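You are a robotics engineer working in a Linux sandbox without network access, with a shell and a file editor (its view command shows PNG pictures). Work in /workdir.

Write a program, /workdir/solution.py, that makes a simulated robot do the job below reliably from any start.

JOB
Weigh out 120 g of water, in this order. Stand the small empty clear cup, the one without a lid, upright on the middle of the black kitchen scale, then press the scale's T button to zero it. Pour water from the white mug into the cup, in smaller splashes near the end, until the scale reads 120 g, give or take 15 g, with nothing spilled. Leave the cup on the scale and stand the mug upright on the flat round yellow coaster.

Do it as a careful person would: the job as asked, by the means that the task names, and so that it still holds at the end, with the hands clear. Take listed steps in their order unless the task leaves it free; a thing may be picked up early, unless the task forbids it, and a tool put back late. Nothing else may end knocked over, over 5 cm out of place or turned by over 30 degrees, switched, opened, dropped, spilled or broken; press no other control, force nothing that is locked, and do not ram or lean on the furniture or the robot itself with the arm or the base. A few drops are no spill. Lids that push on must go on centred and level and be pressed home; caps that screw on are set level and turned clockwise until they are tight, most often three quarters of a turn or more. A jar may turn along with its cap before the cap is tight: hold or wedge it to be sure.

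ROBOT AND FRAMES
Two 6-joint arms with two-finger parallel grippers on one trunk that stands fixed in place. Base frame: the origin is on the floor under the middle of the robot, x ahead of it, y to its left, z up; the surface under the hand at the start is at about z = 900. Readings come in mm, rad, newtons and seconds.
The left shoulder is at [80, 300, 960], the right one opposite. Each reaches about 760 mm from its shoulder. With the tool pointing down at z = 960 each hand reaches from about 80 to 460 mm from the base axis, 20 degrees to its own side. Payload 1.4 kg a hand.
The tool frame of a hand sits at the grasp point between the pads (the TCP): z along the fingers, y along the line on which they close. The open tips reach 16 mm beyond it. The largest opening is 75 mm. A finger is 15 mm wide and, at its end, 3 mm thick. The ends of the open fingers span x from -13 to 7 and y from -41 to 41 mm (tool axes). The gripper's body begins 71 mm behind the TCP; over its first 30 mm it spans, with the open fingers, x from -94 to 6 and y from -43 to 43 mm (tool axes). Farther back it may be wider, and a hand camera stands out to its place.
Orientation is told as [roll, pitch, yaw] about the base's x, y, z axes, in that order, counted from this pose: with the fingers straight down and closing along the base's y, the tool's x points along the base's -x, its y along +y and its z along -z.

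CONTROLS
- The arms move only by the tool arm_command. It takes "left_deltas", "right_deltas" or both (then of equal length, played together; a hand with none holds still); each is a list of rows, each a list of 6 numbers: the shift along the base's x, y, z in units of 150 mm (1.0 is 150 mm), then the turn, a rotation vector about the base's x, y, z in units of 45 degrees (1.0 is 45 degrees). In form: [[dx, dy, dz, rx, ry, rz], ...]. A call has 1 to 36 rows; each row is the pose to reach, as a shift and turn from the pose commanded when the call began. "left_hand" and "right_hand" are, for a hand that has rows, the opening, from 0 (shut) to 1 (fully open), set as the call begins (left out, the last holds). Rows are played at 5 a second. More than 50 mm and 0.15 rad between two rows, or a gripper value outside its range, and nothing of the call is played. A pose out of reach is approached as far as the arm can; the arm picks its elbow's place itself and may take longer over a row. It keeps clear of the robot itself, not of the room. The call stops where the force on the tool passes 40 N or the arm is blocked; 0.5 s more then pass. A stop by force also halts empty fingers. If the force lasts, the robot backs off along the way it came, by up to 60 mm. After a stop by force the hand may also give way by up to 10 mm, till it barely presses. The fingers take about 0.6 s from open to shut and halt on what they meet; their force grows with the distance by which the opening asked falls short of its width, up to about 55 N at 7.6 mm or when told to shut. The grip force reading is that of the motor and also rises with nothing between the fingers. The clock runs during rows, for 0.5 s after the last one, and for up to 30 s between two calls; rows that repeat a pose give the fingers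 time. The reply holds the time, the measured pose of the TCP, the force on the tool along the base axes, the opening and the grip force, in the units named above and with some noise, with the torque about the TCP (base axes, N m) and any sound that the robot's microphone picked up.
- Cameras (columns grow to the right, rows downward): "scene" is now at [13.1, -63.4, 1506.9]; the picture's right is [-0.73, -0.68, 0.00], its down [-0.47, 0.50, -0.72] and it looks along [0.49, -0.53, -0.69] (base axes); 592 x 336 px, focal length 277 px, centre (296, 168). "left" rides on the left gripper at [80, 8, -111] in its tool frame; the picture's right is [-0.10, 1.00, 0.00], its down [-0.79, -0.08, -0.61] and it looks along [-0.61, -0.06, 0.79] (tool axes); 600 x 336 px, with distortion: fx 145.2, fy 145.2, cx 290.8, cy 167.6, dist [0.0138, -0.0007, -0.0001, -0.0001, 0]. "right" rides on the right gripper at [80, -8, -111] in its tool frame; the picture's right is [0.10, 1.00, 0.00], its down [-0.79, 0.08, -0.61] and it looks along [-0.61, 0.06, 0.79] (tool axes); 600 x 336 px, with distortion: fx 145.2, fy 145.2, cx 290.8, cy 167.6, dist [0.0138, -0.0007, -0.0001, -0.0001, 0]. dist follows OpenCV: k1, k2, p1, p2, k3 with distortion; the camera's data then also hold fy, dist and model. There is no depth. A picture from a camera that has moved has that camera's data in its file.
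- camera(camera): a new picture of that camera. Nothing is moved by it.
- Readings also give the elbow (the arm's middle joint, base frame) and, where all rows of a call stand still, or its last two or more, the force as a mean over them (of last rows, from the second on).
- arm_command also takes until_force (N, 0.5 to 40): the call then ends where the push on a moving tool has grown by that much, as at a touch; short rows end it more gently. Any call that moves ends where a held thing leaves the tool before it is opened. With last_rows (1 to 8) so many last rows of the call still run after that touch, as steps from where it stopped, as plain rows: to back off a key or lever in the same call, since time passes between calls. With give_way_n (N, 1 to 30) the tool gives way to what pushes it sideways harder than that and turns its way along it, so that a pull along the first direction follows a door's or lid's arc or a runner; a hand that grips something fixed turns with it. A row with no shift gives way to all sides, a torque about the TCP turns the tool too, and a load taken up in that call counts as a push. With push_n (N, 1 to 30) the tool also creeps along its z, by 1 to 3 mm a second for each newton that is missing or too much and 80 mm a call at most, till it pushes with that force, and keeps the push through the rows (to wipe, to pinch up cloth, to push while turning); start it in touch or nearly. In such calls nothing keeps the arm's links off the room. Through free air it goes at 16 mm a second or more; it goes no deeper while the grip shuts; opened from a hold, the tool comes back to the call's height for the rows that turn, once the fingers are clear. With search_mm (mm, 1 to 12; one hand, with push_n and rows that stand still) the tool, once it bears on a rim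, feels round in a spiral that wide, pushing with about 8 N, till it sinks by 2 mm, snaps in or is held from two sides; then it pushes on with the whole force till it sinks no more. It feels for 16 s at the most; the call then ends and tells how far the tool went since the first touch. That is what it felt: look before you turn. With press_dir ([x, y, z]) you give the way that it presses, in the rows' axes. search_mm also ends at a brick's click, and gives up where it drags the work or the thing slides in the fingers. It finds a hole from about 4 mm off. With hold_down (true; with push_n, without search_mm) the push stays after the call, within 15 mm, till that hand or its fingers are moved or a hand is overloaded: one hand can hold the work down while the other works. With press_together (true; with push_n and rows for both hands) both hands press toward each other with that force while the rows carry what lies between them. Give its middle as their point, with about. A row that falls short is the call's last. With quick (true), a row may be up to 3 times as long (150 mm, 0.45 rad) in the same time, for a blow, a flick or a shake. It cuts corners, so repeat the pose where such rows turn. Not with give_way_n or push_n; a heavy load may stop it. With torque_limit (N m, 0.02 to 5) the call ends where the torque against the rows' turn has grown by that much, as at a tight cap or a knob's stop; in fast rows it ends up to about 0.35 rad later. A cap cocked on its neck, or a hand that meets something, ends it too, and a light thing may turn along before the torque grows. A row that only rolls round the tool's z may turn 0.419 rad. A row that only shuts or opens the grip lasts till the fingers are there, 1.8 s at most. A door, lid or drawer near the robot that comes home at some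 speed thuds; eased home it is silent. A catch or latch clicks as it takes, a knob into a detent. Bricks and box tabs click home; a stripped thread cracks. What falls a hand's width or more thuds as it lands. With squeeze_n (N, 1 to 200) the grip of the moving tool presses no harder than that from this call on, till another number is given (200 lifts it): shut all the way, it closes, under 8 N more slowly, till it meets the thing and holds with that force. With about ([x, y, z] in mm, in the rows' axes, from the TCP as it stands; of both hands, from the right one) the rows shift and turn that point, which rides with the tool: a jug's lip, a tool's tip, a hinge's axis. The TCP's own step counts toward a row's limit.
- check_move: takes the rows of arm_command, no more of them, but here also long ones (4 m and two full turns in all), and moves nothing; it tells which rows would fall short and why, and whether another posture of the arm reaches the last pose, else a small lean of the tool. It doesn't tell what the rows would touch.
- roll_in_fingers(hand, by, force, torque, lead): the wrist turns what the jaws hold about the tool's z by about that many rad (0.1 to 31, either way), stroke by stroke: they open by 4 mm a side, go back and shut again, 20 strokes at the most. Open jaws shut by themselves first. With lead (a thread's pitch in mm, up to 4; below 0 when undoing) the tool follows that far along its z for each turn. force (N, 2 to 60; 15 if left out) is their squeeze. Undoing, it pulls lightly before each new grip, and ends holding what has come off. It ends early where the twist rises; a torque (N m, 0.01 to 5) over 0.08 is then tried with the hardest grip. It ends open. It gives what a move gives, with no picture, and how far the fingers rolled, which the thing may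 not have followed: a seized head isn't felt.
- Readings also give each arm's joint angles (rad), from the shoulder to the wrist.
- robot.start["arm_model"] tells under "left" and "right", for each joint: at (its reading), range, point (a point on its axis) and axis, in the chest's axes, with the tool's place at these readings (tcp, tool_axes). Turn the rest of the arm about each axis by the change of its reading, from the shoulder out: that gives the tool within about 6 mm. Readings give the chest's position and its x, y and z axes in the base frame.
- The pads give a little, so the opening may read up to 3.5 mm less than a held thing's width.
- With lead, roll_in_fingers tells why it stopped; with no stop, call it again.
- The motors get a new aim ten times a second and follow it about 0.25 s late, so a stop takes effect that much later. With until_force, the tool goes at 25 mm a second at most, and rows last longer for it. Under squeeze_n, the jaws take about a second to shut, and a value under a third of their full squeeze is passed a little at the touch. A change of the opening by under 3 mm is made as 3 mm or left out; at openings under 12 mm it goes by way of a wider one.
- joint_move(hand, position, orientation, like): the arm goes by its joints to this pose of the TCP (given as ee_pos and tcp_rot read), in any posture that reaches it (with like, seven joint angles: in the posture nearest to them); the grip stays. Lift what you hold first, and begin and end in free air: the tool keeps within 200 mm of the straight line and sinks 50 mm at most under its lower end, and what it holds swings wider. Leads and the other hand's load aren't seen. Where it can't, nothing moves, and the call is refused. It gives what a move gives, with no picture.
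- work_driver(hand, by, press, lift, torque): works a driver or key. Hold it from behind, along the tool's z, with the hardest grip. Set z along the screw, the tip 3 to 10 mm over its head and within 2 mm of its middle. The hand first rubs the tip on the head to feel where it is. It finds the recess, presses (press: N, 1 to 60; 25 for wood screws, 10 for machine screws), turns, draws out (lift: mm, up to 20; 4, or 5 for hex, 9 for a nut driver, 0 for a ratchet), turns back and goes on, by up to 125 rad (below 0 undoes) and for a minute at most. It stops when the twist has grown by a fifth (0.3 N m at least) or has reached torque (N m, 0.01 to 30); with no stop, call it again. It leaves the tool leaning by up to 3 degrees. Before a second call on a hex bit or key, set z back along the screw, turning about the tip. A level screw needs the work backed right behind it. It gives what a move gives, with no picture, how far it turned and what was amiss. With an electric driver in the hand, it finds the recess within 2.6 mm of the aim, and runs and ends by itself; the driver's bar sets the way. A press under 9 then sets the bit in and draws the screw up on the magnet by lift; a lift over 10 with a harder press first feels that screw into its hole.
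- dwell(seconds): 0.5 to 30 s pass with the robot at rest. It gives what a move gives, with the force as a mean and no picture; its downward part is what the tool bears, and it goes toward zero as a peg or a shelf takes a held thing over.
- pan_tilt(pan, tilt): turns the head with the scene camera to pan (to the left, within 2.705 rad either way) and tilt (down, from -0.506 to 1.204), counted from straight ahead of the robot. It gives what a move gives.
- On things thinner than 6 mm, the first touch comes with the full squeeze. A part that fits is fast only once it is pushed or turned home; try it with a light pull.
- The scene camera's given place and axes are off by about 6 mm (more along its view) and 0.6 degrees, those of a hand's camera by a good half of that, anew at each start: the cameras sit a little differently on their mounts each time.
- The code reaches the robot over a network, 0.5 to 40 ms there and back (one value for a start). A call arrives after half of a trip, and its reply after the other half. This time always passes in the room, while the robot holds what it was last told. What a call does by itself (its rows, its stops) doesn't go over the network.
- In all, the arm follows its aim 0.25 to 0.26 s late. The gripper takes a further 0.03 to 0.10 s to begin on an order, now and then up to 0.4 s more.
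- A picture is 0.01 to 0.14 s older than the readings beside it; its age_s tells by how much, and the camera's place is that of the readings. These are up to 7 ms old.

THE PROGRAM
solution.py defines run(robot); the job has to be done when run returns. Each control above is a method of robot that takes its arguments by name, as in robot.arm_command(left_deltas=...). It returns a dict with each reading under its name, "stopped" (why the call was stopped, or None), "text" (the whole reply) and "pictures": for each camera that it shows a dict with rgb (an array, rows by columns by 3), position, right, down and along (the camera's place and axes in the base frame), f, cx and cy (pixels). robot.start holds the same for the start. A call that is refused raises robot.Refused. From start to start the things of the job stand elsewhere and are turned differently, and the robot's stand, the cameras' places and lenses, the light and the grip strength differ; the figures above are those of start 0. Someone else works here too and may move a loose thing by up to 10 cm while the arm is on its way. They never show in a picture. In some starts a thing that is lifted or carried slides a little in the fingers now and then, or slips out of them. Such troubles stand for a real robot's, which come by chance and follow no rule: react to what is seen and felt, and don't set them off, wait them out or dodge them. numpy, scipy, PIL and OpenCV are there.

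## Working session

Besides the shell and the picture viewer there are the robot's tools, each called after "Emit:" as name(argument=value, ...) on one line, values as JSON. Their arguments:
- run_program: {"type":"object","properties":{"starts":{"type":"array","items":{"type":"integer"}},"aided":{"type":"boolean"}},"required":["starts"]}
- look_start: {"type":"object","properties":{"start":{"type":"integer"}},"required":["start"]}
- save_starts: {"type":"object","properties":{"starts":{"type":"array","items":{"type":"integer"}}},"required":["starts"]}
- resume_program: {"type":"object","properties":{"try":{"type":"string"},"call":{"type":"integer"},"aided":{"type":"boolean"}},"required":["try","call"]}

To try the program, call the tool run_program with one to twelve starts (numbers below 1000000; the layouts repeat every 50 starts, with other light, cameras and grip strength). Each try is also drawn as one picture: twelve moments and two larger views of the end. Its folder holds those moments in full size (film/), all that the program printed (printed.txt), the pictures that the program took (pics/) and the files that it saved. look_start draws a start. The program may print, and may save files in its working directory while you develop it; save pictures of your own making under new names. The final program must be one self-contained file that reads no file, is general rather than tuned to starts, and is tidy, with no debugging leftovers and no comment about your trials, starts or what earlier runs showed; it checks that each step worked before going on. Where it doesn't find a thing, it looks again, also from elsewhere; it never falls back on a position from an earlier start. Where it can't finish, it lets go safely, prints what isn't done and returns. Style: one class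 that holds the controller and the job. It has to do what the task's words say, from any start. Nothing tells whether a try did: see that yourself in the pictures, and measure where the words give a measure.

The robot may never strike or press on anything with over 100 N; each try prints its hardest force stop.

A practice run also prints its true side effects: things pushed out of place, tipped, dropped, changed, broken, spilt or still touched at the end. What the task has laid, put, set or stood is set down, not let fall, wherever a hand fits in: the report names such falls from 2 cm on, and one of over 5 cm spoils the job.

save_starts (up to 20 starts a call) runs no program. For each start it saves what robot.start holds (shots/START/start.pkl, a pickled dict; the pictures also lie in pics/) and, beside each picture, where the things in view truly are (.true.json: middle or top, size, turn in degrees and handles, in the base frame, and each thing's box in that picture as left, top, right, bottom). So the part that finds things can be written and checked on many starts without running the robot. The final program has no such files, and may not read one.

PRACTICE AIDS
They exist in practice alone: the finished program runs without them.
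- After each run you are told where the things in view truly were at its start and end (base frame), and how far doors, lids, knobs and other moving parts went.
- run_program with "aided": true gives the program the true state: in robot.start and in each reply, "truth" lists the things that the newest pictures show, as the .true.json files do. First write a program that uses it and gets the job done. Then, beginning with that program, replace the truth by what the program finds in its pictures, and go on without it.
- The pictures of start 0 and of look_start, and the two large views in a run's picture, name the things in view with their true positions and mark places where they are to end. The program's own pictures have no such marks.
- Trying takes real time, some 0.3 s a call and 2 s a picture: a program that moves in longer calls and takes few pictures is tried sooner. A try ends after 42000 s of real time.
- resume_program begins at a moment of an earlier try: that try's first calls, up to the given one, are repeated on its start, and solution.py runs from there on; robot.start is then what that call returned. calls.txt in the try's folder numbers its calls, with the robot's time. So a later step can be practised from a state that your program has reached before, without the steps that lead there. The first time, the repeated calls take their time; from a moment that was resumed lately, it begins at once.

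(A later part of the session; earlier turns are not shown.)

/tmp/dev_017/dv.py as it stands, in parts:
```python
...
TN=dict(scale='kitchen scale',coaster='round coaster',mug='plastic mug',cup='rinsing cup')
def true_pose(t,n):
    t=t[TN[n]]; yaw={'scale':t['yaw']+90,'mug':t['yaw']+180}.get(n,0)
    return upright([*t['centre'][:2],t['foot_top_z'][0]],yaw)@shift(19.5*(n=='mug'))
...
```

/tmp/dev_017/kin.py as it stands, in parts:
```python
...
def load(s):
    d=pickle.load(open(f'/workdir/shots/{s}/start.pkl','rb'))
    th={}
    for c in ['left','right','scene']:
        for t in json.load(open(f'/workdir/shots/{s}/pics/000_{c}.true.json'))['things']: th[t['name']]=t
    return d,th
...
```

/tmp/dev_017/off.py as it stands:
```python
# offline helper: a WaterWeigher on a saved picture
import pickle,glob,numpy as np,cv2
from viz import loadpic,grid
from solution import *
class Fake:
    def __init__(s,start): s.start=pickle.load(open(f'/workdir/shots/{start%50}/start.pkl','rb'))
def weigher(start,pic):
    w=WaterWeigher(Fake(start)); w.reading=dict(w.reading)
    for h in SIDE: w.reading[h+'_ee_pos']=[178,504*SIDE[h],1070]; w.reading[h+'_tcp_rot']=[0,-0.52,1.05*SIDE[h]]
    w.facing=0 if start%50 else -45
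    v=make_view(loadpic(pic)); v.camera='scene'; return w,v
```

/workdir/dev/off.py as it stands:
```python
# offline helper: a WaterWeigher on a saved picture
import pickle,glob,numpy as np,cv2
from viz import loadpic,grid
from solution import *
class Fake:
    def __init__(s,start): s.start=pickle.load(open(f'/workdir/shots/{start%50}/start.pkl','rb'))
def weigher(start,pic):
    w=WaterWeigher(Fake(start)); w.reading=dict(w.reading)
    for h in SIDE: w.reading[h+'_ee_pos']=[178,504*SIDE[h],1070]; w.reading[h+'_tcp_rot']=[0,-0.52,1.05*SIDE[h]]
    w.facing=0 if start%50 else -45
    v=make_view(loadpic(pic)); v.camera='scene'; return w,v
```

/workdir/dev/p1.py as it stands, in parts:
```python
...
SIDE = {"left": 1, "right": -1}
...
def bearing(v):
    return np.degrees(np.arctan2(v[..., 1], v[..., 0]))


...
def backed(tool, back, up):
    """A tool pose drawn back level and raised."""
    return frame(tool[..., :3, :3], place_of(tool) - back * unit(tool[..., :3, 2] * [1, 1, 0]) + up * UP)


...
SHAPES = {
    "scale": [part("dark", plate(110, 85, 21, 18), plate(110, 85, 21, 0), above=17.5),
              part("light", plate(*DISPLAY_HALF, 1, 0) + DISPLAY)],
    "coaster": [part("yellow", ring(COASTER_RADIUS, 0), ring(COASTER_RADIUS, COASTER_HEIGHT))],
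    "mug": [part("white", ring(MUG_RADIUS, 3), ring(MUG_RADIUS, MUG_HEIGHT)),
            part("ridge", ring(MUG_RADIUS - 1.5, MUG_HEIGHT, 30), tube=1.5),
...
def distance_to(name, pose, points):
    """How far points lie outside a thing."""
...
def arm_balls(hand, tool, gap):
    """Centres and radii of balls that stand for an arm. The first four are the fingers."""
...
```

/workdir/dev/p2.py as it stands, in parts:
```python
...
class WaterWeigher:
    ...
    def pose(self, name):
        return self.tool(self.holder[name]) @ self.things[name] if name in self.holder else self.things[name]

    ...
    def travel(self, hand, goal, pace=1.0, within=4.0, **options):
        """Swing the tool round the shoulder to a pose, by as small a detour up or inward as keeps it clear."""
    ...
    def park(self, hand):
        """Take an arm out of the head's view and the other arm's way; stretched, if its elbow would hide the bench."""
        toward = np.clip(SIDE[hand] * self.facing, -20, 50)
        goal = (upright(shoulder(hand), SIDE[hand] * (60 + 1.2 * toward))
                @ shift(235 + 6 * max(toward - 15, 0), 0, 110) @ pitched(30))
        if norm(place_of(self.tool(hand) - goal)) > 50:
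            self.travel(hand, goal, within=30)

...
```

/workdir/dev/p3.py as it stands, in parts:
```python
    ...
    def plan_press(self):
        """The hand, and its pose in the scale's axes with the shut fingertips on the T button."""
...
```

View /tmp/m.png

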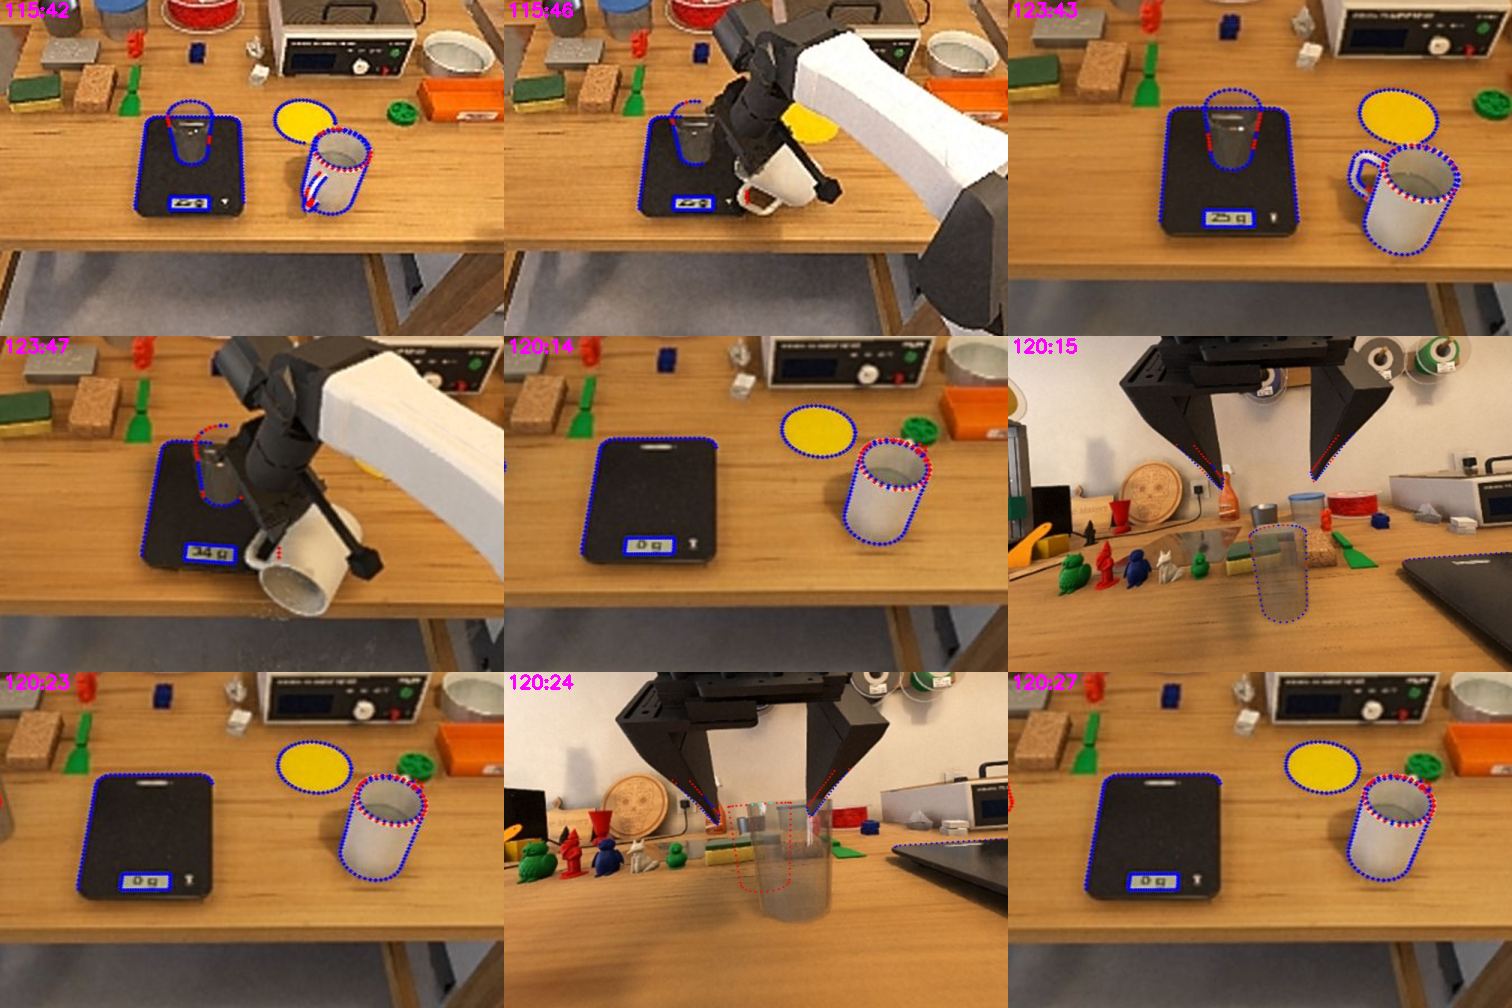

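```bash
cd /workdir && cat >> dev/off.py <<'E'
import json
from dv import true_pose,TN
def truth_of(start):
    T={}
    for f in glob.glob(f'/workdir/shots/{start%50}/pics/*.true.json'):
        d=json.load(open(f))
        for t in (d if isinstance(d,list) else d.get('things',d.get('truth'))): T[t['name']]=t
    return T
class Ideal(WaterWeigher):
    """no robot: moves are only recorded"""
    def __init__(s,start):
        s.tools={}; s.gaps={'left':75,'right':75}; f=Fake(start); s.reading=f.start
        for h in SIDE: s.tools[h]=WaterWeigher.read(s,h)
        super().__init__(f); T=truth_of(start); s.paths=[]
        for n in SHAPES: s.things[n]=true_pose(T,n)
        s.facing=bearing(s.things['scale'][:3,0])
        for h in SIDE: s.park(h)
    def read(s,h): return s.tools[h]
    def gap(s,h): return s.gaps[h]
    def move(s,h,*p,**k): s.paths.append(np.array([s.tools[h],*p])); s.tools[h]=p[-1]; return True
    def settle(s,h,p,*a): s.tools[h]=p; return True
    def room(s,h,P,n,gap): c,r=arm_balls(h,P,gap); return (distance_to(n,s.things[n],c)-r).min(-1)
E
./build final; ./py - <<'E'
from off import *
for s in (15,23):
    w=Ideal(s); h,press=w.plan_press(); w.travel(h,backed(w.pose('scale')@press,20,50)); P=w.paths[-1]
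    print(s,h,w.room(h,P,'mug',0).round()[12:],P[12:,2,3].round())
print([s for s in range(50) if not all(n in truth_of(s) for n in TN.values())])
E
```

```text
1372 solution.py
15 right [158. 115.  70.  29.  16.  11.  45.  85.  90.  85.  81.  76.  72.] [1064. 1058. 1052. 1046. 1041. 1035. 1029. 1018. 1011. 1005.  999.  993.  987.]
23 right [131.  92.  53.  23.  16.  10.  41.  82.  83.  78.  74.  70.  67.] [1064. 1058. 1052. 1046. 1041. 1035. 1029. 1018. 1011. 1005.  999.  993.  987.]
[3, 7, 12, 14, 19, 38, 44, 49]
```

```bash
cd /workdir && wc dev/p*.py && cat dev/p2.py
```

```text
  558  3567 26489 dev/p1.py
  378  2364 20188 dev/p2.py
  436  2431 22866 dev/p3.py
 1372  8362 69543 total

# ---------------------------------------------------------------- the job

STATES = ("scene", "left", "right", "left joints", "right joints", *SHAPES)
BLOCK = {name: slice(6 * i, 6 * i + 6) for i, name in enumerate(STATES)}
JOINT_ERROR = np.radians([1.0, 1.0, 1.3, 2.2, 1.6, 3.5])
JOINT_DRIFT = np.radians([0.15, 0.25, 0.3, 0.4, 0.3, 0.4])
JOINT_SAG = np.radians([0.1, 0.5, 0.6, 1.0, 0.4, 0.5])
MATCH = {"scale": 0.6, "coaster": 0.55, "mug": 0.5, "cup": 0.4}  # share of an outline that must be met
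SLID, NUDGED = [0.03, 0.25, 0.03, 8, 1, 8], [0, 0, 0.08, 10, 10, 0]
YAWS = np.arange(0, 360, 3.0)
OPEN = 75.0
RIM_GRIPS = ((25, 16, 0), (35, 16, 2), (45, 16, 5), (52, 14, 7), (60, 10, 8), (66, 7, 9))  # pitch, depth, ahead
CARRY_HEIGHT, HOVER_HEIGHT = 38.0, 22.0
WEIR = 0.63  # grams a second that run over the lip for each square mm of head


class WaterWeigher:
    def __init__(self, robot):
        self.robot, self.reading = robot, robot.start
        self.random = np.random.default_rng(0)
        self.doubt = np.zeros((6 * len(STATES),) * 2)
        self.mount = {camera: np.eye(4) for camera in ("scene", *SIDE)}
        self.joint_error = {hand: np.zeros(6) for hand in SIDE}
        self.things, self.holder, self.picked_at, self.views = {}, {}, {}, {}
        self.drive = {hand: self.idle_drive(hand) for hand in SIDE}
        self.facing = np.degrees(self.reading["head pan, tilt"][0])
        self.inks = [cv2.GaussianBlur(draw_reading(grams), (0, 0), 2.0) for grams in READINGS]
        self.in_cup, self.in_mug, self.bench_colour = 0, None, None
        self.loosen("scene", [0.009, 0.009, 0.009, 4, 4, 7])
        for hand in SIDE:
            self.loosen(hand, [0.005, 0.005, 0.005, 2.5, 2.5, 4])
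            self.loosen(hand + " joints", JOINT_ERROR)

    # ------------------------------------------------------------ the filter

    def read(self, hand):
        """The tool's pose as the motors tell it."""
        axes = Rotation.from_euler("xyz", self.reading[hand + "_tcp_rot"]).as_matrix() @ DOWN
        return frame(axes, self.reading[hand + "_ee_pos"])

    def gap(self, hand):
        return self.reading[hand + "_finger_gap"]

    def correction(self, hand, read):
        """The motion from where a tool is read to where it is."""
        return bent(hand, read, self.joint_error[hand])

    def tool(self, hand):
        return self.correction(hand, self.read(hand)) @ self.read(hand)

    def as_read(self, hand, tool):
        read = tool
        for _ in range(3):
            read = inv(self.correction(hand, read)) @ tool
        return read

    def pose(self, name):
        return self.tool(self.holder[name]) @ self.things[name] if name in self.holder else self.things[name]

    def loosen(self, name, deviations):
        """Add doubt to a part of the state; for a held thing it is told in the tool's axes."""
        carry = adjoint(inv(self.things[name])) if name in self.holder else np.eye(6)
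        self.doubt[BLOCK[name], BLOCK[name]] += carry * np.square(deviations) @ carry.T

    def reset(self, name, pose, deviations, hand=None):
        """Start afresh on a thing, which stands free or rides with a hand."""
        self.holder.pop(name, None)
        self.things[name] = inv(self.tool(hand)) @ pose if hand else pose
        if hand:
            self.holder[name] = hand
        self.doubt[BLOCK[name]] = self.doubt[:, BLOCK[name]] = 0
        self.loosen(name, deviations)

    def twists(self, name, pose):
        """How each entry of the state moves a camera or a thing."""
        twists = np.zeros((6, len(self.doubt)))
        twists[:, BLOCK[name]] = adjoint(pose)
        hand = name if name in SIDE else self.holder.get(name)
        if hand:
            twists[:, BLOCK[hand + " joints"]] = joint_twists(hand, self.read(hand)).T
        return twists

    def learn(self, link, fit):
        """Take in a fitted twist, which depends on the state through link."""
        cross = self.doubt @ link.T
        expected = link @ cross + FIT_NOISE
        change = cross @ np.linalg.solve(expected, fit.twist)
        self.doubt -= cross @ fit.information @ inv(np.eye(6) + expected @ fit.information) @ cross.T
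        self.doubt = (self.doubt + self.doubt.T) / 2
        for poses in (self.mount, self.things):
            for name in poses:
                poses[name] = poses[name] @ screw(change[BLOCK[name]])
        for hand in SIDE:
            self.joint_error[hand] += change[BLOCK[hand + " joints"]]

    # ------------------------------------------------------------ seeing

    def snap(self, camera):
        view = self.views[camera] = make_view(self.robot.camera(camera=camera)["pictures"][camera])
        view.camera = camera
        for name in self.things:
            if name not in self.holder:
                self.loosen(name, [0, 0, 0.02 if name == "mug" else 0.002, 0.5, 0.5, 0])
        return view

    def prepare(self, view, name):
        """Give a view its best known pose, and mask what may hide the named thing."""
        view.pose = view.told @ self.mount[view.camera]
        if view.camera in SIDE:
            view.pose = self.correction(view.camera, self.read(view.camera)) @ view.pose
        bodies = []
        for hand in SIDE:
            tool = self.tool(hand)
            bodies += [apply(tool, body) for body in hand_bodies(self.gap(hand))]
            if view.camera != hand:
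                disc = ring(1, 0, 10) @ view.pose[:3, :3].T
                joints, stalk = posture(hand, tool).places[1:5], apply(tool, box((0, 85), (0,), (-120,)))
                bodies += [np.vstack([a + 48 * disc, b + 48 * disc]) for a, b in zip(joints, joints[1:])]
                bodies.append(np.vstack([end + 18 * disc for end in stalk]))
        if name != "mug" and "mug" in self.things:
            bodies.append(apply(self.pose("mug"), SHAPES["mug"][0].points))
        view.depth = depth_map(view, bodies)
        return view

    def track(self, view, name, again=True):
        """Whether a thing is about where it is expected, learning from it if so; None if it is hidden."""
        self.prepare(view, name)
        pose = self.pose(name)
        link = adjoint(inv(pose)) @ (self.twists(name, pose) - self.twists(view.camera, view.pose))
        fit = fit_outline(view, pose, SHAPES[name], link @ self.doubt @ link.T, self.random)
        if fit and fit.met > MATCH[name] + (0 if again else 0.12) and fit.surprise < 25:
            self.learn(link, fit)
            return True
        if not fit or fit.share < 0.5:
            return None if again else False
        if again and view.camera == self.holder.get(name, "scene"):
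            self.loosen(name, SLID if name in self.holder else NUDGED)
            return self.track(view, name, again=False)
        return False

    def look(self, *cameras):
        """For each thing: True if a camera sees it where expected, else False if one should have, else None."""
        seen = dict.fromkeys(SHAPES)
        for view in [self.snap(camera) for camera in cameras]:
            if view.camera in SIDE and self.gap(view.camera) > 25 and view.camera not in self.holder.values():
                self.fit_fingers(view)
            for name in SHAPES:
                result = self.track(view, name)
                if result is not None:
                    seen[name] = seen[name] or result
        return seen

    def fit_fingers(self, view):
        """Learn how a hand's camera sits on its mount from the outline of its fingers."""
        hand = self.prepare(view, None).camera
        view.depth = depth_map(view, [])
        link = np.zeros((6, len(self.doubt)))
        link[:, BLOCK[hand]] = -adjoint(inv(self.tool(hand)) @ view.pose)
        fit = fit_outline(view, self.tool(hand), finger_backs(self.gap(hand)), link @ self.doubt @ link.T, self.random)
        if fit and fit.hits.mean() > 0.35:
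            self.learn(link, fit)

    def find(self, view, name):
        """Search the whole table for a thing, and the top of the scale as well for the cup."""
        self.prepare(view, name)
        shape = SHAPES[name][:2]
        yaws = self.facing + np.arange(-40, 41, 10) if name == "scale" else [0]
        candidates = search_table(view, shape, np.array([200, 0, TABLE]), 1100, yaws)[:30]
        if name == "cup":
            candidates += search_table(view, shape, apply(self.pose("scale"), PAN[None])[0], 80, yaws)[:1]
        for merit, pose in candidates:
            if name != "scale" and not -200 < (inv(self.pose("scale")) @ pose)[0, 3] < 240:
                continue
            fit = fit_outline(view, pose, shape, np.diag([1e-4, 1e-4, 0.01, 25, 25, 4]), self.random)
            if merit < 0.55 or not fit or len(fit.edges) < len(shape) or min(fit.share, fit.hits.mean()) < 0.6:
                continue
            inside, outside = edge_colours(view, pose @ screw(fit.twist), fit.edges[0])
            if name == "scale":
                self.bench_colour = unit(outside)
            if name == "cup" and not self.looks_clear(inside, outside, on_scale=pose[2, 3] > TABLE + 9):
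                continue
            self.reset(name, pose, [0, 0, 0.1, 6, 6, 0])
            if name == "mug":
                self.find_handle(view)
            return self.track(view, name)
        return False

    def looks_clear(self, inside, outside, on_scale):
        """Whether the colours along an outline are those of clear plastic before the scale or the bench."""
        red, _, blue = inside / outside
        if on_scale:
            return 1.2 < red < 2.5 and 0.9 < blue / red < 1.3
        return norm(unit(outside) - self.bench_colour) < 0.08 and 0.55 < red < 1 and 1.12 < blue / red < 2.2

    def find_handle(self, view):
        mug = self.pose("mug")
        evidence = handle_evidence(self.prepare(view, "mug"), mug, YAWS)
        change = wrap(YAWS[evidence.argmax()] - bearing(mug[:3, 0]))
        if abs(change) > 14:
            self.reset("mug", mug @ spin(z=change), [0, 0, 0.08, 5, 5, 0])

    def survey(self, *needed):
        """Check on all things with the head and search for those that have moved, from several views if need be."""
        missing = set(needed)
        for swing, tilt in ((0, 0.9), (0, 0.8), (25, 0.85), (-25, 0.85), (60, 0.85), (-60, 0.85)):
            self.face(self.facing + swing, tilt)
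            view = self.snap("scene")
            for name in SHAPES:
                seen = name in self.things and self.track(view, name)
                lost = seen is False or (seen is None and name in missing)
                if lost and name not in self.holder and (name == "scale" or "scale" in self.things):
                    seen = self.find(view, name)
                if seen:
                    missing.discard(name)
            if not missing:
                return self.face(self.facing, 0.9)
            for hand in SIDE:
                if hand not in self.holder.values():
                    self.park(hand)
        raise RuntimeError("cannot find the " + ", ".join(sorted(missing)))

    def face(self, pan, tilt):
        if norm(np.subtract(self.reading["head pan, tilt"], (np.radians(pan), tilt))) > 0.02:
            self.reading = self.robot.pan_tilt(pan=float(np.radians(pan)), tilt=tilt)
            self.loosen("scene", [0.006, 0.006, 0.006, 3, 3, 3])

    def shown(self, camera):
        """What the display shows to a camera, or None."""
        view = self.prepare(self.snap(camera), "scale")
        scale = self.pose("scale")
        fit = fit_outline(view, scale, SHAPES["scale"][1:], np.diag([3e-4] * 3 + [4] * 3), self.random)
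        return read_display(view, scale @ screw(fit.twist), self.inks, self.in_cup) if fit else None

    def weigh(self, camera):
        """The weight once the display is steady, or None."""
        last = self.shown(camera)
        for _ in range(6):
            self.wait(0.6)
            grams = self.shown(camera)
            if grams is not None and last is not None and abs(grams - last) <= 1:
                return grams
            last = grams
        return None

    # ------------------------------------------------------------ moving

    def wait(self, seconds):
        self.reading = self.robot.dwell(seconds=seconds)

    def idle_drive(self, hand):
        """What is asked of an arm that is commanded to just where it is."""
        return SimpleNamespace(goal=self.read(hand), commanded=self.read(hand), lead=np.zeros(6), force=np.zeros(3))

    def command(self, hand):
        """The pose to command for an arm's goal: its joints act as springs, against friction and the tool's force."""
        drive = self.drive[hand]
        point = place_of(drive.goal @ self.things["mug"] @ shift(z=38) if self.holder.get("mug") == hand else drive.goal)
        torques = joint_twists(hand, drive.goal) @ np.r_[np.cross(point, drive.force), drive.force]
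        return bent(hand, drive.goal, drive.lead + torques / STIFFNESS) @ drive.goal

    def play(self, hand, reads, force=None, **options):
        """Play tool poses, given as they should read, a row each, and ease into a force. False if the arm lags."""
        drive = self.drive[hand]
        forces = np.linspace(drive.force, drive.force if force is None else force, len(reads))
        for first in range(0, len(reads), 36):
            before, origin, rows = self.read(hand), drive.commanded, []
            for read, drive.force in zip(reads[first:first + 36], forces[first:]):
                motion = posture(hand, read).angles - posture(hand, drive.goal).angles
                drive.goal, drive.lead = read, np.clip(drive.lead + 2 * motion, -FRICTION, FRICTION)
                command = self.command(hand)
                drive.commanded = blend(drive.commanded, command, 1 / max(1, stride(drive.commanded, command, 48, 0.14)))
                rows.append(np.hstack(between(origin, drive.commanded)) / np.repeat([150, np.pi / 4], 3))
            self.reading = self.robot.arm_command(**{hand + "_deltas": np.array(rows).tolist()}, **options)
            self.loosen(hand + " joints", JOINT_DRIFT * np.sqrt(min(4, stride(before, self.read(hand), 70, 0.35))))
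            if self.reading["stopped"] or stride(self.read(hand), drive.goal, 45, 0.25) > 1:
                self.drive[hand] = self.idle_drive(hand)
                return False
        return True

    def move(self, hand, *poses, pace=1.0, **options):
        """Take the tool through poses, easing in and out."""
        reads = [self.drive[hand].goal] + [self.as_read(hand, pose) for pose in poses]
        legs = [stride(a, b, 28, 0.09) + 1e-6 for a, b in zip(reads, reads[1:])]
        marks = np.cumsum([0] + legs)
        count = int(np.ceil(marks[-1] / pace)) + 1
        eased = (1 - np.cos(np.pi * np.r_[1:count + 1, count] / count)) / 2
        at = np.interp(eased * marks[-1], marks, np.arange(len(marks))).clip(0, len(legs) - 1e-9)
        return self.play(hand, [blend(reads[int(t)], reads[int(t) + 1], t % 1) for t in at], **options)

    def settle(self, hand, pose, within=1.5):
        """Work off what the soft joints leave between the tool and a pose."""
        for attempt in range(8):
            if stride(self.tool(hand), pose, 1, 0.01) < within + 0.75 * max(attempt - 2, 0):
                break
            self.drive[hand].goal = blend(self.read(hand), self.as_read(hand, pose), 0.25 if attempt else 0.1)
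            self.drive[hand].commanded = self.command(hand)
            if not self.move(hand, pose, pace=0.4):
                break
        return norm(place_of(self.tool(hand) - pose)) < within + 5

    def grip(self, hand, gap, squeeze=200, rows=2):
        self.play(hand, [self.drive[hand].goal] * rows, squeeze_n=squeeze, **{hand + "_hand": gap / OPEN})

    def exert(self, hand, force):
        """Have a tool bear or push with a force where it stands."""
        self.play(hand, [self.drive[hand].goal] * (3 + int(norm(force - self.drive[hand].force) / 2)), force)

    def balls(self, hand, tools, gap):
        """The balls of an arm, followed by those of what it holds."""
        centres, radii = arm_balls(hand, tools, gap)
        for name in (name for name in self.holder if self.holder[name] == hand):
            radius, height = SIZE[name]
            held = np.vstack([ring(radius - 6, 6, 8), (height - 25) * UP])
            centres = np.concatenate([centres, apply(tools @ self.things[name], held)], -2)
            radii = np.r_[radii, [4] * 8, radius]
        return centres, radii

    def trouble(self, hand, tools, gap=OPEN, touching=None, carrying=None, other=None):
        """How awkward tool poses are for reach and room; up to about 1 is fine, from 4 on they will not do.

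        The fingers may be touching one thing, and one that is carried is out of the way. The other arm stands
        still, or goes through the given tool poses.
        """
        centres, radii = (arm_balls if carrying else self.balls)(hand, tools, gap)
        room = centres[..., 2] - TABLE - radii
        if "scale" in self.things:
            behind = apply(inv(self.pose("scale")), centres)[..., 0] - 125
            room = np.minimum(room, np.maximum(room - 70, -behind - radii))
        for name in self.things:
            if name not in self.holder and name != carrying:
                apart = distance_to(name, self.things[name], centres) - radii
                apart[..., :4] += 99 * (name == touching)
                room = np.minimum(room, apart)
        others, sizes = self.balls(OTHER[hand], self.tool(OTHER[hand])[None] if other is None else other,
                                   self.gap(OTHER[hand]))
        for centre, size in zip(others.reshape(-1, 3), np.tile(sizes, len(others))):
            room = np.minimum(room, norm(centres - centre, axis=-1) - radii - size - 20)
        strain = posture(hand, tools).strain
        return 2 * strain ** 2 + 30 * np.maximum(strain - 0.9, 0) + (np.maximum(14 - room.min(-1), 0) / 7) ** 2

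    def travel(self, hand, goal, pace=1.0, within=4.0, **options):
        """Swing the tool round the shoulder to a pose, by as small a detour up or inward as keeps it clear."""
        ends, stands = [self.tool(hand), goal], []
        for end in ends:
            stands.append(upright(shoulder(hand), bearing(apply(end, WRIST[None])[0] - shoulder(hand))))
        parts = np.linspace(0, 1, 25)
        lift, draw, delay = (column[:, None] for column in combinations(
            (0, 15, 35, 70, 120, 180), (0, 50, 110, 180), (0, 0.2)))
        ahead = np.clip((parts - delay) / (1 - 2 * delay), 0, 1)
        bump = np.minimum(1, 4 * np.minimum(parts, 1 - parts))
        paths = (blend(*stands, ahead) @ shift(-draw * bump, 0, lift * bump)
                 @ blend(inv(stands[0]) @ ends[0], inv(stands[1]) @ ends[1], ahead))
        detour = (lift + draw) / (2 if hand in self.holder.values() else 60) + delay
        trouble = self.trouble(hand, paths, self.gap(hand))
        cost = np.maximum(trouble, np.linspace(*trouble[0, [0, -1]], len(parts))).sum(1) + detour[:, 0]
        return self.move(hand, *paths[cost.argmin(), 1:], pace=pace, **options) and self.settle(hand, goal, within)

    def park(self, hand):
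        """Take an arm out of the head's view and the other arm's way; stretched, if its elbow would hide the bench."""
        toward = np.clip(SIDE[hand] * self.facing, -20, 50)
        goal = (upright(shoulder(hand), SIDE[hand] * (60 + 1.2 * toward))
                @ shift(235 + 6 * max(toward - 15, 0), 0, 110) @ pitched(30))
        if norm(place_of(self.tool(hand) - goal)) > 50:
            self.travel(hand, goal, within=30)

    def get_ready(self):
        """Raise and park the arms, and find everything."""
        for hand in SIDE:
            start = self.tool(hand)
            back = upright(0 * UP, self.facing)[:3, 0] * (-35 if start[2, 3] < TABLE + 40 else 0)
            self.move(hand, shift(*back) @ start, shift(*back[:2], max(0, TABLE + 150 - start[2, 3])) @ start,
                      **{hand + "_hand": 1.0})
            self.park(hand)
            self.fit_fingers(self.snap(hand))
        self.survey("scale")
        self.facing = bearing(self.pose("scale")[:3, 0])
        self.survey(*SHAPES)
```

```bash
cd /workdir && sed -n 1,330p dev/p3.py
```

```text
    # ------------------------------------------------------------ picking and placing

    def headings(self, hand, place):
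        return bearing(place - shoulder(hand)) + np.arange(-72, 73, 4)

    def visit_trouble(self, hand, tools, gap, **options):
        """The trouble of coming to tool poses, working there and lifting off."""
        return np.max([self.trouble(hand, backed(tools, back, up), gap, **options)
                       for back, up in ((0, 0), (0, 18), (55, 25))], 0)

    def pick(self, name, hand, aim, stages, gap, width, squeeze):
        """Close in on a thing by stages (back, up), looking at each, and grip it; aim gives the pose to grip in."""
        for index, stage in enumerate(stages):
            pose = backed(aim(), *stage)
            if index:
                arrived = self.move(hand, pose, pace=0.6) and self.settle(hand, pose, 3)
            else:
                arrived = self.travel(hand, pose, squeeze_n=200, **{hand + "_hand": gap / OPEN})
            seen = arrived and self.look("scene", hand)[name]
            if not seen or self.trouble(hand, aim(), gap, touching=name) > 12:
                self.move(hand, backed(self.tool(hand), 30, 30))
                return False
        self.settle(hand, backed(aim(), *stages[-1]))
        if self.move(hand, aim(), pace=0.3) and self.settle(hand, aim(), 2):
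            self.grip(hand, 0, squeeze, rows=7)
            if abs(self.gap(hand) - width) < 4 + width / 30:
                self.picked_at[name] = self.pose(name)
                self.reset(name, self.pose(name), [0.06, 0.03, 0.05, 1.5, 2.5, 1.5], hand)
                return True
            self.grip(hand, gap, rows=4)
        self.move(hand, backed(self.tool(hand), *stages[-1]), backed(self.tool(hand), *stages[0]), pace=0.5)
        return False

    def holds(self, name):
        """Whether a thing is still in the fingers. If it is not, the hand opens and draws away."""
        hand = self.holder[name]
        if self.gap(hand) > (45 if name == "cup" else 1):
            return True
        self.let_go(name)
        return False

    def tool_for(self, name, pose):
        return pose @ inv(self.things[name])

    def lift(self, name):
        """Take up a gripped thing's weight and raise it to the height for carrying. False if it is lost."""
        hand = self.holder[name]
        if name == "mug":
            self.exert(hand, self.mug_weight())
            self.loosen(hand + " joints", JOINT_SAG)
        self.move(hand, backed(self.tool(hand), 0, CARRY_HEIGHT), pace=0.3)
        return self.review(name) is not None

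    def mug_weight(self, poured=0):
        return (MUG_GRAMS + self.in_mug - poured) * 0.0098 * UP

    def review(self, name):
        """Look how a held thing sits, for it may have slid. Gives what look gives, or None if it is gone."""
        hand = self.holder[name]
        if not self.holds(name):
            return None
        self.loosen(name, [0.01, 0.06, 0.01, 3, 0.3, 3])
        if not self.track(self.snap(hand), name):
            self.loosen(name, [0.03, 0.25, 0.03, 8, 1, 8])
        return self.look(hand, "scene", OTHER[hand])

    def set_down(self, name, spot, support=None, gap=OPEN):
        """Stand a held thing at a pose, which is told in the axes of its support if it has one.

        One that has tipped too far in the fingers for the hand to right it lands on its far edge and is eased flat.
        """
        hand, radius, leans = self.holder[name], SIZE[name][0], np.arange(0, 45, 3)

        def tool_at(height, lean):
            stand = self.pose(support) @ spot if support else spot
            return self.tool_for(name, stand @ shift(radius, 0, height) @ spin(y=lean) @ shift(-radius))

        def least_lean():
            centres, radii = arm_balls(hand, tool_at(0, leans), gap)
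            return leans[((centres[..., 2] - radii).min(1) > TABLE + 4).argmax()]

        for _ in range(5):
            if not self.holds(name):
                return False
            self.travel(hand, tool_at(HOVER_HEIGHT, least_lean()), pace=0.45)
            seen = self.review(name)
            if seen is None:
                return False
            lean = least_lean()
            if seen.get(support) is False:
                self.travel(hand, self.tool_for(name, shift(z=CARRY_HEIGHT) @ self.picked_at[name]), pace=0.45)
                self.survey(support)
            elif norm(place_of(self.tool(hand) - tool_at(HOVER_HEIGHT, lean))) < 18:
                self.settle(hand, tool_at(10, lean), 2)
                self.move(hand, tool_at(0, lean), pace=0.15)
                self.settle(hand, tool_at(0, lean), 4)
                self.exert(hand, 0 * UP)
                if lean > 5:
                    self.grip(hand, 0, squeeze=3)
                    self.move(hand, frame(tool_at(0, lean)[:3, :3], place_of(tool_at(-6, 0))), pace=0.1)
                self.let_go(name, gap)
                return True
        raise RuntimeError(f"cannot set the {name} down")

    def let_go(self, name, gap=OPEN, way_out=(55, 25)):
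        hand, pose = self.holder[name], self.pose(name)
        floor = TABLE
        for support, top in (("scale", PAN[2]), ("coaster", COASTER_HEIGHT)):
            if distance_to(support, self.pose(support), vector(*pose[:2, 3], [TABLE + 1]))[0] == 0:
                floor = TABLE + top
        self.play(hand, [self.drive[hand].goal] * 5, 0 * UP, squeeze_n=200, **{hand + "_hand": gap / OPEN})
        self.reset(name, upright((*pose[:2, 3], floor), bearing(pose[:3, 0])), [0, 0, 0.08, 5, 5, 0])
        self.loosen(hand + " joints", JOINT_SAG * (name == "mug"))
        self.move(hand, backed(self.tool(hand), *way_out), pace=0.4)
        self.move(hand, backed(self.tool(hand), 25, 35))

    def stands_on(self, name, support, middle, within):
        offset = place_of(inv(self.pose(support)) @ self.pose(name)) - middle
        return name not in self.holder and norm(offset[:2]) < within

    # ------------------------------------------------------------ the cup and the T button

    def plan_cup(self):
        """The hand, its grip on the cup, and the cup's pose on the scale when the tool heads along its x."""
        cup, scale, plans = place_of(self.pose("cup")), self.pose("scale"), []
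        pan = apply(scale, PAN[None])[0]
        for hand, (pitch, height), short in product(SIDE, ((52, 48), (57, 48), (63, 56), (69, 64), (74, 72)), (0, 8, 16)):
            grip = shift(z=height) @ pitched(pitch)
            picks = upright(cup, self.headings(hand, cup)) @ grip
            spots = upright(pan - short * unit((pan - shoulder(hand)) * [1, 1, 0]), self.headings(hand, pan))
            askew = np.linspace(-1.5, 1.5, len(picks)) ** 2
            there = self.visit_trouble(hand, picks, OPEN, touching="cup") + askew
            here = self.visit_trouble(hand, spots @ grip, OPEN, carrying="cup") + askew
            plans.append((there.min() + here.min() + short / 4 + pitch / 30, hand,
                          shift(*-cup) @ picks[there.argmin()], inv(scale) @ spots[here.argmin()]))
        return min(plans, key=lambda plan: plan[0])[1:]

    def stand_cup(self):
        for _ in range(6):
            if self.stands_on("cup", "scale", PAN, 28 if self.in_cup else 23):
                return
            hand, grip, spot = self.plan_cup()
            self.things["cup"] = upright(place_of(self.pose("cup")), bearing(grip[:3, 2]))
            self.reset("cup", self.pose("cup"), [0, 0, 0, 6, 6, 0])
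            self.look("scene")
            if (self.pick("cup", hand, lambda: shift(*place_of(self.pose("cup"))) @ grip,
                          ((90, 110), (62, 30)), OPEN, 2 * CUP_RADIUS - 3, 8) and self.lift("cup")):
                self.set_down("cup", spot, "scale")
            self.park(hand)
            self.survey("scale", "cup")
        raise RuntimeError("cannot get the cup onto the scale")

    def plan_press(self):
        """The hand, and its pose in the scale's axes with the shut fingertips on the T button."""
        scale, plans = self.pose("scale"), []
        button = apply(scale, BUTTON[None])[0]
        for hand in SIDE:
            heading, pitch = combinations(self.headings(hand, button)[9:-9], np.arange(20, 53, 4))
            tools = upright(button, heading) @ pitched(pitch) @ shift(-4, 0, -16)
            cost = (self.visit_trouble(hand, tools, 0, touching="scale") + pitch / 20
                    + ((heading - heading.mean()) / 30) ** 2)
            plans.append((cost.min(), hand, inv(scale) @ tools[cost.argmin()]))
        return min(plans, key=lambda plan: plan[0])[1:]

    def tare(self):
        for force, onward in ((7, 0), (12, 0), (12, -5), (12, 5), (20, 0), (30, 0)):
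            hand, press = self.plan_press()
            press = backed(press, -onward, 0)
            self.travel(hand, backed(self.pose("scale") @ press, 20, 50), squeeze_n=200, **{hand + "_hand": 0.0})
            for height in (18, 5):
                seen = self.look("scene", hand)["scale"]
                if not seen:
                    break
                self.settle(hand, shift(z=height) @ self.pose("scale") @ press, 2)
            if seen:
                touch = self.pose("scale") @ press
                down = backed(touch, 0, -3)
                self.move(hand, down, pace=0.2)
                self.exert(hand, force * unit(0.2 * down[:3, 2] - UP))
                self.exert(hand, 0 * UP)
                self.move(hand, backed(touch, 0, 15), backed(touch, 15, 70))
                self.wait(2.5)
                if 0 in (self.shown(hand), self.shown("scene")):
                    return self.park(hand)
            self.park(hand)
            self.survey("scale", "cup")
            if seen and self.shown("scene") == 0:
                return
            self.stand_cup()
        raise RuntimeError("the scale does not show 0 g")

    # ------------------------------------------------------------ the mug

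    def plan_pour(self, hand, grip):
        """The trouble of pouring with this grip on the mug, and the best heading for it."""
        cup = place_of(self.pose("cup"))
        headings = self.headings(hand, cup)
        cost = np.max([self.trouble(hand, pouring(cup, headings, -SIDE[hand], tilt) @ grip, 12, carrying="mug")
                       for tilt in (45, 72)], 0) + np.linspace(-2, 2, len(headings)) ** 2
        return cost.min(), headings[cost.argmin()]

    def plan_coaster(self, hand, grip):
        """The trouble of setting the mug on the coaster with this grip, and its best pose in the coaster's axes."""
        coaster = self.pose("coaster")
        middle = place_of(coaster) + COASTER_HEIGHT * UP
        heading, short = combinations(self.headings(hand, middle), (0, 5, 10))
        spots = upright(middle - short[:, None] * unit((middle - shoulder(hand)) * [1, 1, 0]), heading)
        cost = (self.visit_trouble(hand, spots @ grip, 45, carrying="mug") + short / 4
                + ((heading - heading.mean()) / 50) ** 2)
        return cost.min(), inv(coaster) @ spots[cost.argmin()]

    def plan_handle(self):
        """The nearer hand, and its grip on the handle that suits the pouring and the coaster best."""
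        middle = place_of(self.pose("mug") + self.pose("coaster")) / 2
        hand = min(SIDE, key=lambda hand: norm(middle - shoulder(hand)))
        plans = []
        for pitch, raised in ((60, 0), (65, 3), (70, 8), (74, 12)):
            grip = shift(*HANDLE + raised * UP) @ pitched(pitch)
            cost = self.plan_pour(hand, grip)[0] + self.plan_coaster(hand, grip)[0] + pitch / 20
            plans.append((cost + self.handle_trouble(hand, grip, YAWS, 99).min(), grip))
        return hand, min(plans, key=lambda plan: plan[0])[1]

    def handle_trouble(self, hand, grip, yaws, cap=5):
        """The trouble of taking the handle, were the mug turned to these yaws where it stands."""
        place = place_of(self.pose("mug"))
        askew = wrap(yaws - bearing(place - shoulder(hand)))
        cost = self.visit_trouble(hand, upright(place, yaws) @ grip, 50, carrying="mug")
        return np.minimum(cost, cap) + (askew / 50) ** 2

    def turn_mug(self, hand, handle_grip):
        """Pinch the mug's rim at one side and turn it where it stands, to bring the handle within reach."""
        mug, plans, stages = self.pose("mug"), [], ((55, 70), (4, 32))
        place, yaw = place_of(mug), bearing(mug[:3, 0])
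        headings = self.headings(hand, place)
        turns = headings[None] - headings[:, None]
        after = np.interp((yaw + turns) % 360, YAWS, self.handle_trouble(hand, handle_grip, YAWS))
        for side, (pitch, depth, ahead) in product((1, -1), RIM_GRIPS):
            grips = (spin(z=headings) @ shift(ahead, side * (MUG_BORE + 1), MUG_HEIGHT - depth)
                     @ pitched(pitch) @ shift(z=-12))
            cost = np.max([self.trouble(hand, backed(shift(*place) @ grips, *stage), 30, carrying="mug")
                           for stage in ((0, 0), *stages)], 0)
            on_handle = np.maximum(60 - abs(wrap(headings + side * 90 - yaw - 180)), 0) / 5
            total = (cost + on_handle)[:, None] + cost + after + (pitch / 42) ** 2
            first, last = np.unravel_index(total.argmin(), total.shape)
            plans.append((total.min(), grips[first], turns[first, last]))
        _, grip, angle = min(plans, key=lambda plan: plan[0])
        if (self.pick("mug", hand, lambda: shift(*place_of(self.pose("mug"))) @ grip, stages, 30, 5.2, 40)
                and self.review("mug")):
            axis = place_of(self.pose("mug"))
            swing = upright(axis + 6 * UP, np.linspace(0, angle, 12)) @ shift(*-axis)
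            self.move(hand, *swing @ self.tool(hand), pace=0.45)
            self.let_go("mug", 26, (3, 38))

    def take_mug(self):
        """Get hold of the mug's handle."""
        for _ in range(8):
            self.survey(*SHAPES)
            self.find_handle(self.snap("scene"))
            if self.in_mug is None:
                drop = water_line(self.prepare(self.snap("scene"), "mug"), self.pose("mug"))
                self.in_mug = water_under(0, -drop) if drop else None
            hand, grip = self.plan_handle()
            costs = self.handle_trouble(hand, grip, bearing(self.pose("mug")[:3, 0]) + YAWS)
            if costs[0] > costs.min() + 2:
                self.turn_mug(hand, grip)
            elif self.pick("mug", hand, lambda: self.pose("mug") @ grip, ((75, 105), (42, 22)), 50, 10.5, 200):
                return hand
            self.park(hand)
        raise RuntimeError("cannot get hold of the mug")

    def watch(self, hand, others):
        """Bring a hand's camera to where it sees the display, the cup and the lip, clear of the other tool's poses."""
        lens = self.snap(hand)
        lens.pose = inv(self.read(hand)) @ lens.told
        lens.depth = cv2.erode(depth_map(lens, hand_bodies(0)), np.ones((17, 17), np.uint8), borderValue=0)
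        scale = self.pose("scale")
        x, y, z, heading, pitch, roll = self.random.uniform((-260, -260, 100, -70, 5, -45),
                                                            (-40, 260, 230, 70, 60, 45), (30000, 6)).T
        eyes = apply(scale, vector(x, y, z))
        tools = (upright(eyes, heading + bearing(eyes - shoulder(hand))) @ pitched(pitch) @ spin(z=roll)
                 @ shift(*-place_of(lens.pose)))
        targets = np.vstack([apply(scale, DISPLAY + box((-12, 12), (-31, 31), (0,))),
                             place_of(self.pose("cup")) + box((-35, 35), (0,), (0, 85)),
                             place_of(self.pose("cup")) + box((-45, 45), (-45, 45), (165,))])
        local = apply(inv(tools), targets)
        pixels = project(lens, local)
        area = abs(np.linalg.det(pixels[:, 1:3] - pixels[:, :1]))
        slant = unit(eyes - targets[:4].mean(0))[:, 2]
        cost = (~in_sight(lens, local) @ np.r_[[10] * 4, [0.8] * 8] + np.maximum(34 - np.sqrt(area), 0) / 2.5
                + 10 * np.maximum(0.6 - slant, 0) + 3 * (norm(place_of(tools - self.tool(hand)), axis=1) < 50))
        few = np.argsort(cost + 2 * posture(hand, tools).strain ** 2)[:4000]
        cost = cost[few] + self.trouble(hand, tools[few], 40, other=others) + self.trouble(
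            hand, backed(tools[few], -15, -20), 40, other=others[-1:])
        self.travel(hand, tools[few[cost.argmin()]], within=8, squeeze_n=200, **{hand + "_hand": 0.0})
        self.look(hand)

    def read_weight(self, watcher, others):
        """Read what is in the cup, from other places too if need be."""
        for _ in range(3):
            grams = self.weigh(watcher)
            if grams is not None:
                self.in_cup = grams
                return grams
            self.watch(watcher, others)
        raise RuntimeError("cannot read the scale")

    def outflow(self, held, tilts):
        """The grams that leave a mug holding so much while it goes through tilts, a row each."""
        left = np.array(held, float)
        for before, after in zip(tilts, tilts[1:]):
            for part_way in (0.125, 0.375, 0.625, 0.875):
                tilt = before + part_way * (after - before)
                head = np.maximum(left - water_under(tilt), 0) / (water_under(tilt, 4) - water_under(tilt)) * 4
                left = left - 0.05 * WEIR * head ** 2
        return held - left

    def plan_splash(self, grams):
        """Tilts, a row each, that pour so much in one brisk splash, since a slow trickle runs down the wall."""
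        brim, rows = brim_tilt(self.in_mug), max(1, round(grams / 5))
        peaks = brim + np.arange(1, 25, 0.1)
        start = np.minimum(peaks, brim + 6)
        tilts = np.array([0 * peaks + brim - 4, 0.3 * start + 0.7 * (brim - 4), *np.linspace(start, peaks, rows + 1),
                          peaks - 7, 0 * peaks + brim_tilt(self.in_mug - grams) - 5])
        return tilts[:, abs(self.outflow(self.in_mug, tilts) - grams).argmin()]

    def pour(self):
        """Pour until the scale shows the weight, taking the mug anew whenever something has come out of place."""
        for _ in range(5):
            self.stand_cup()
```

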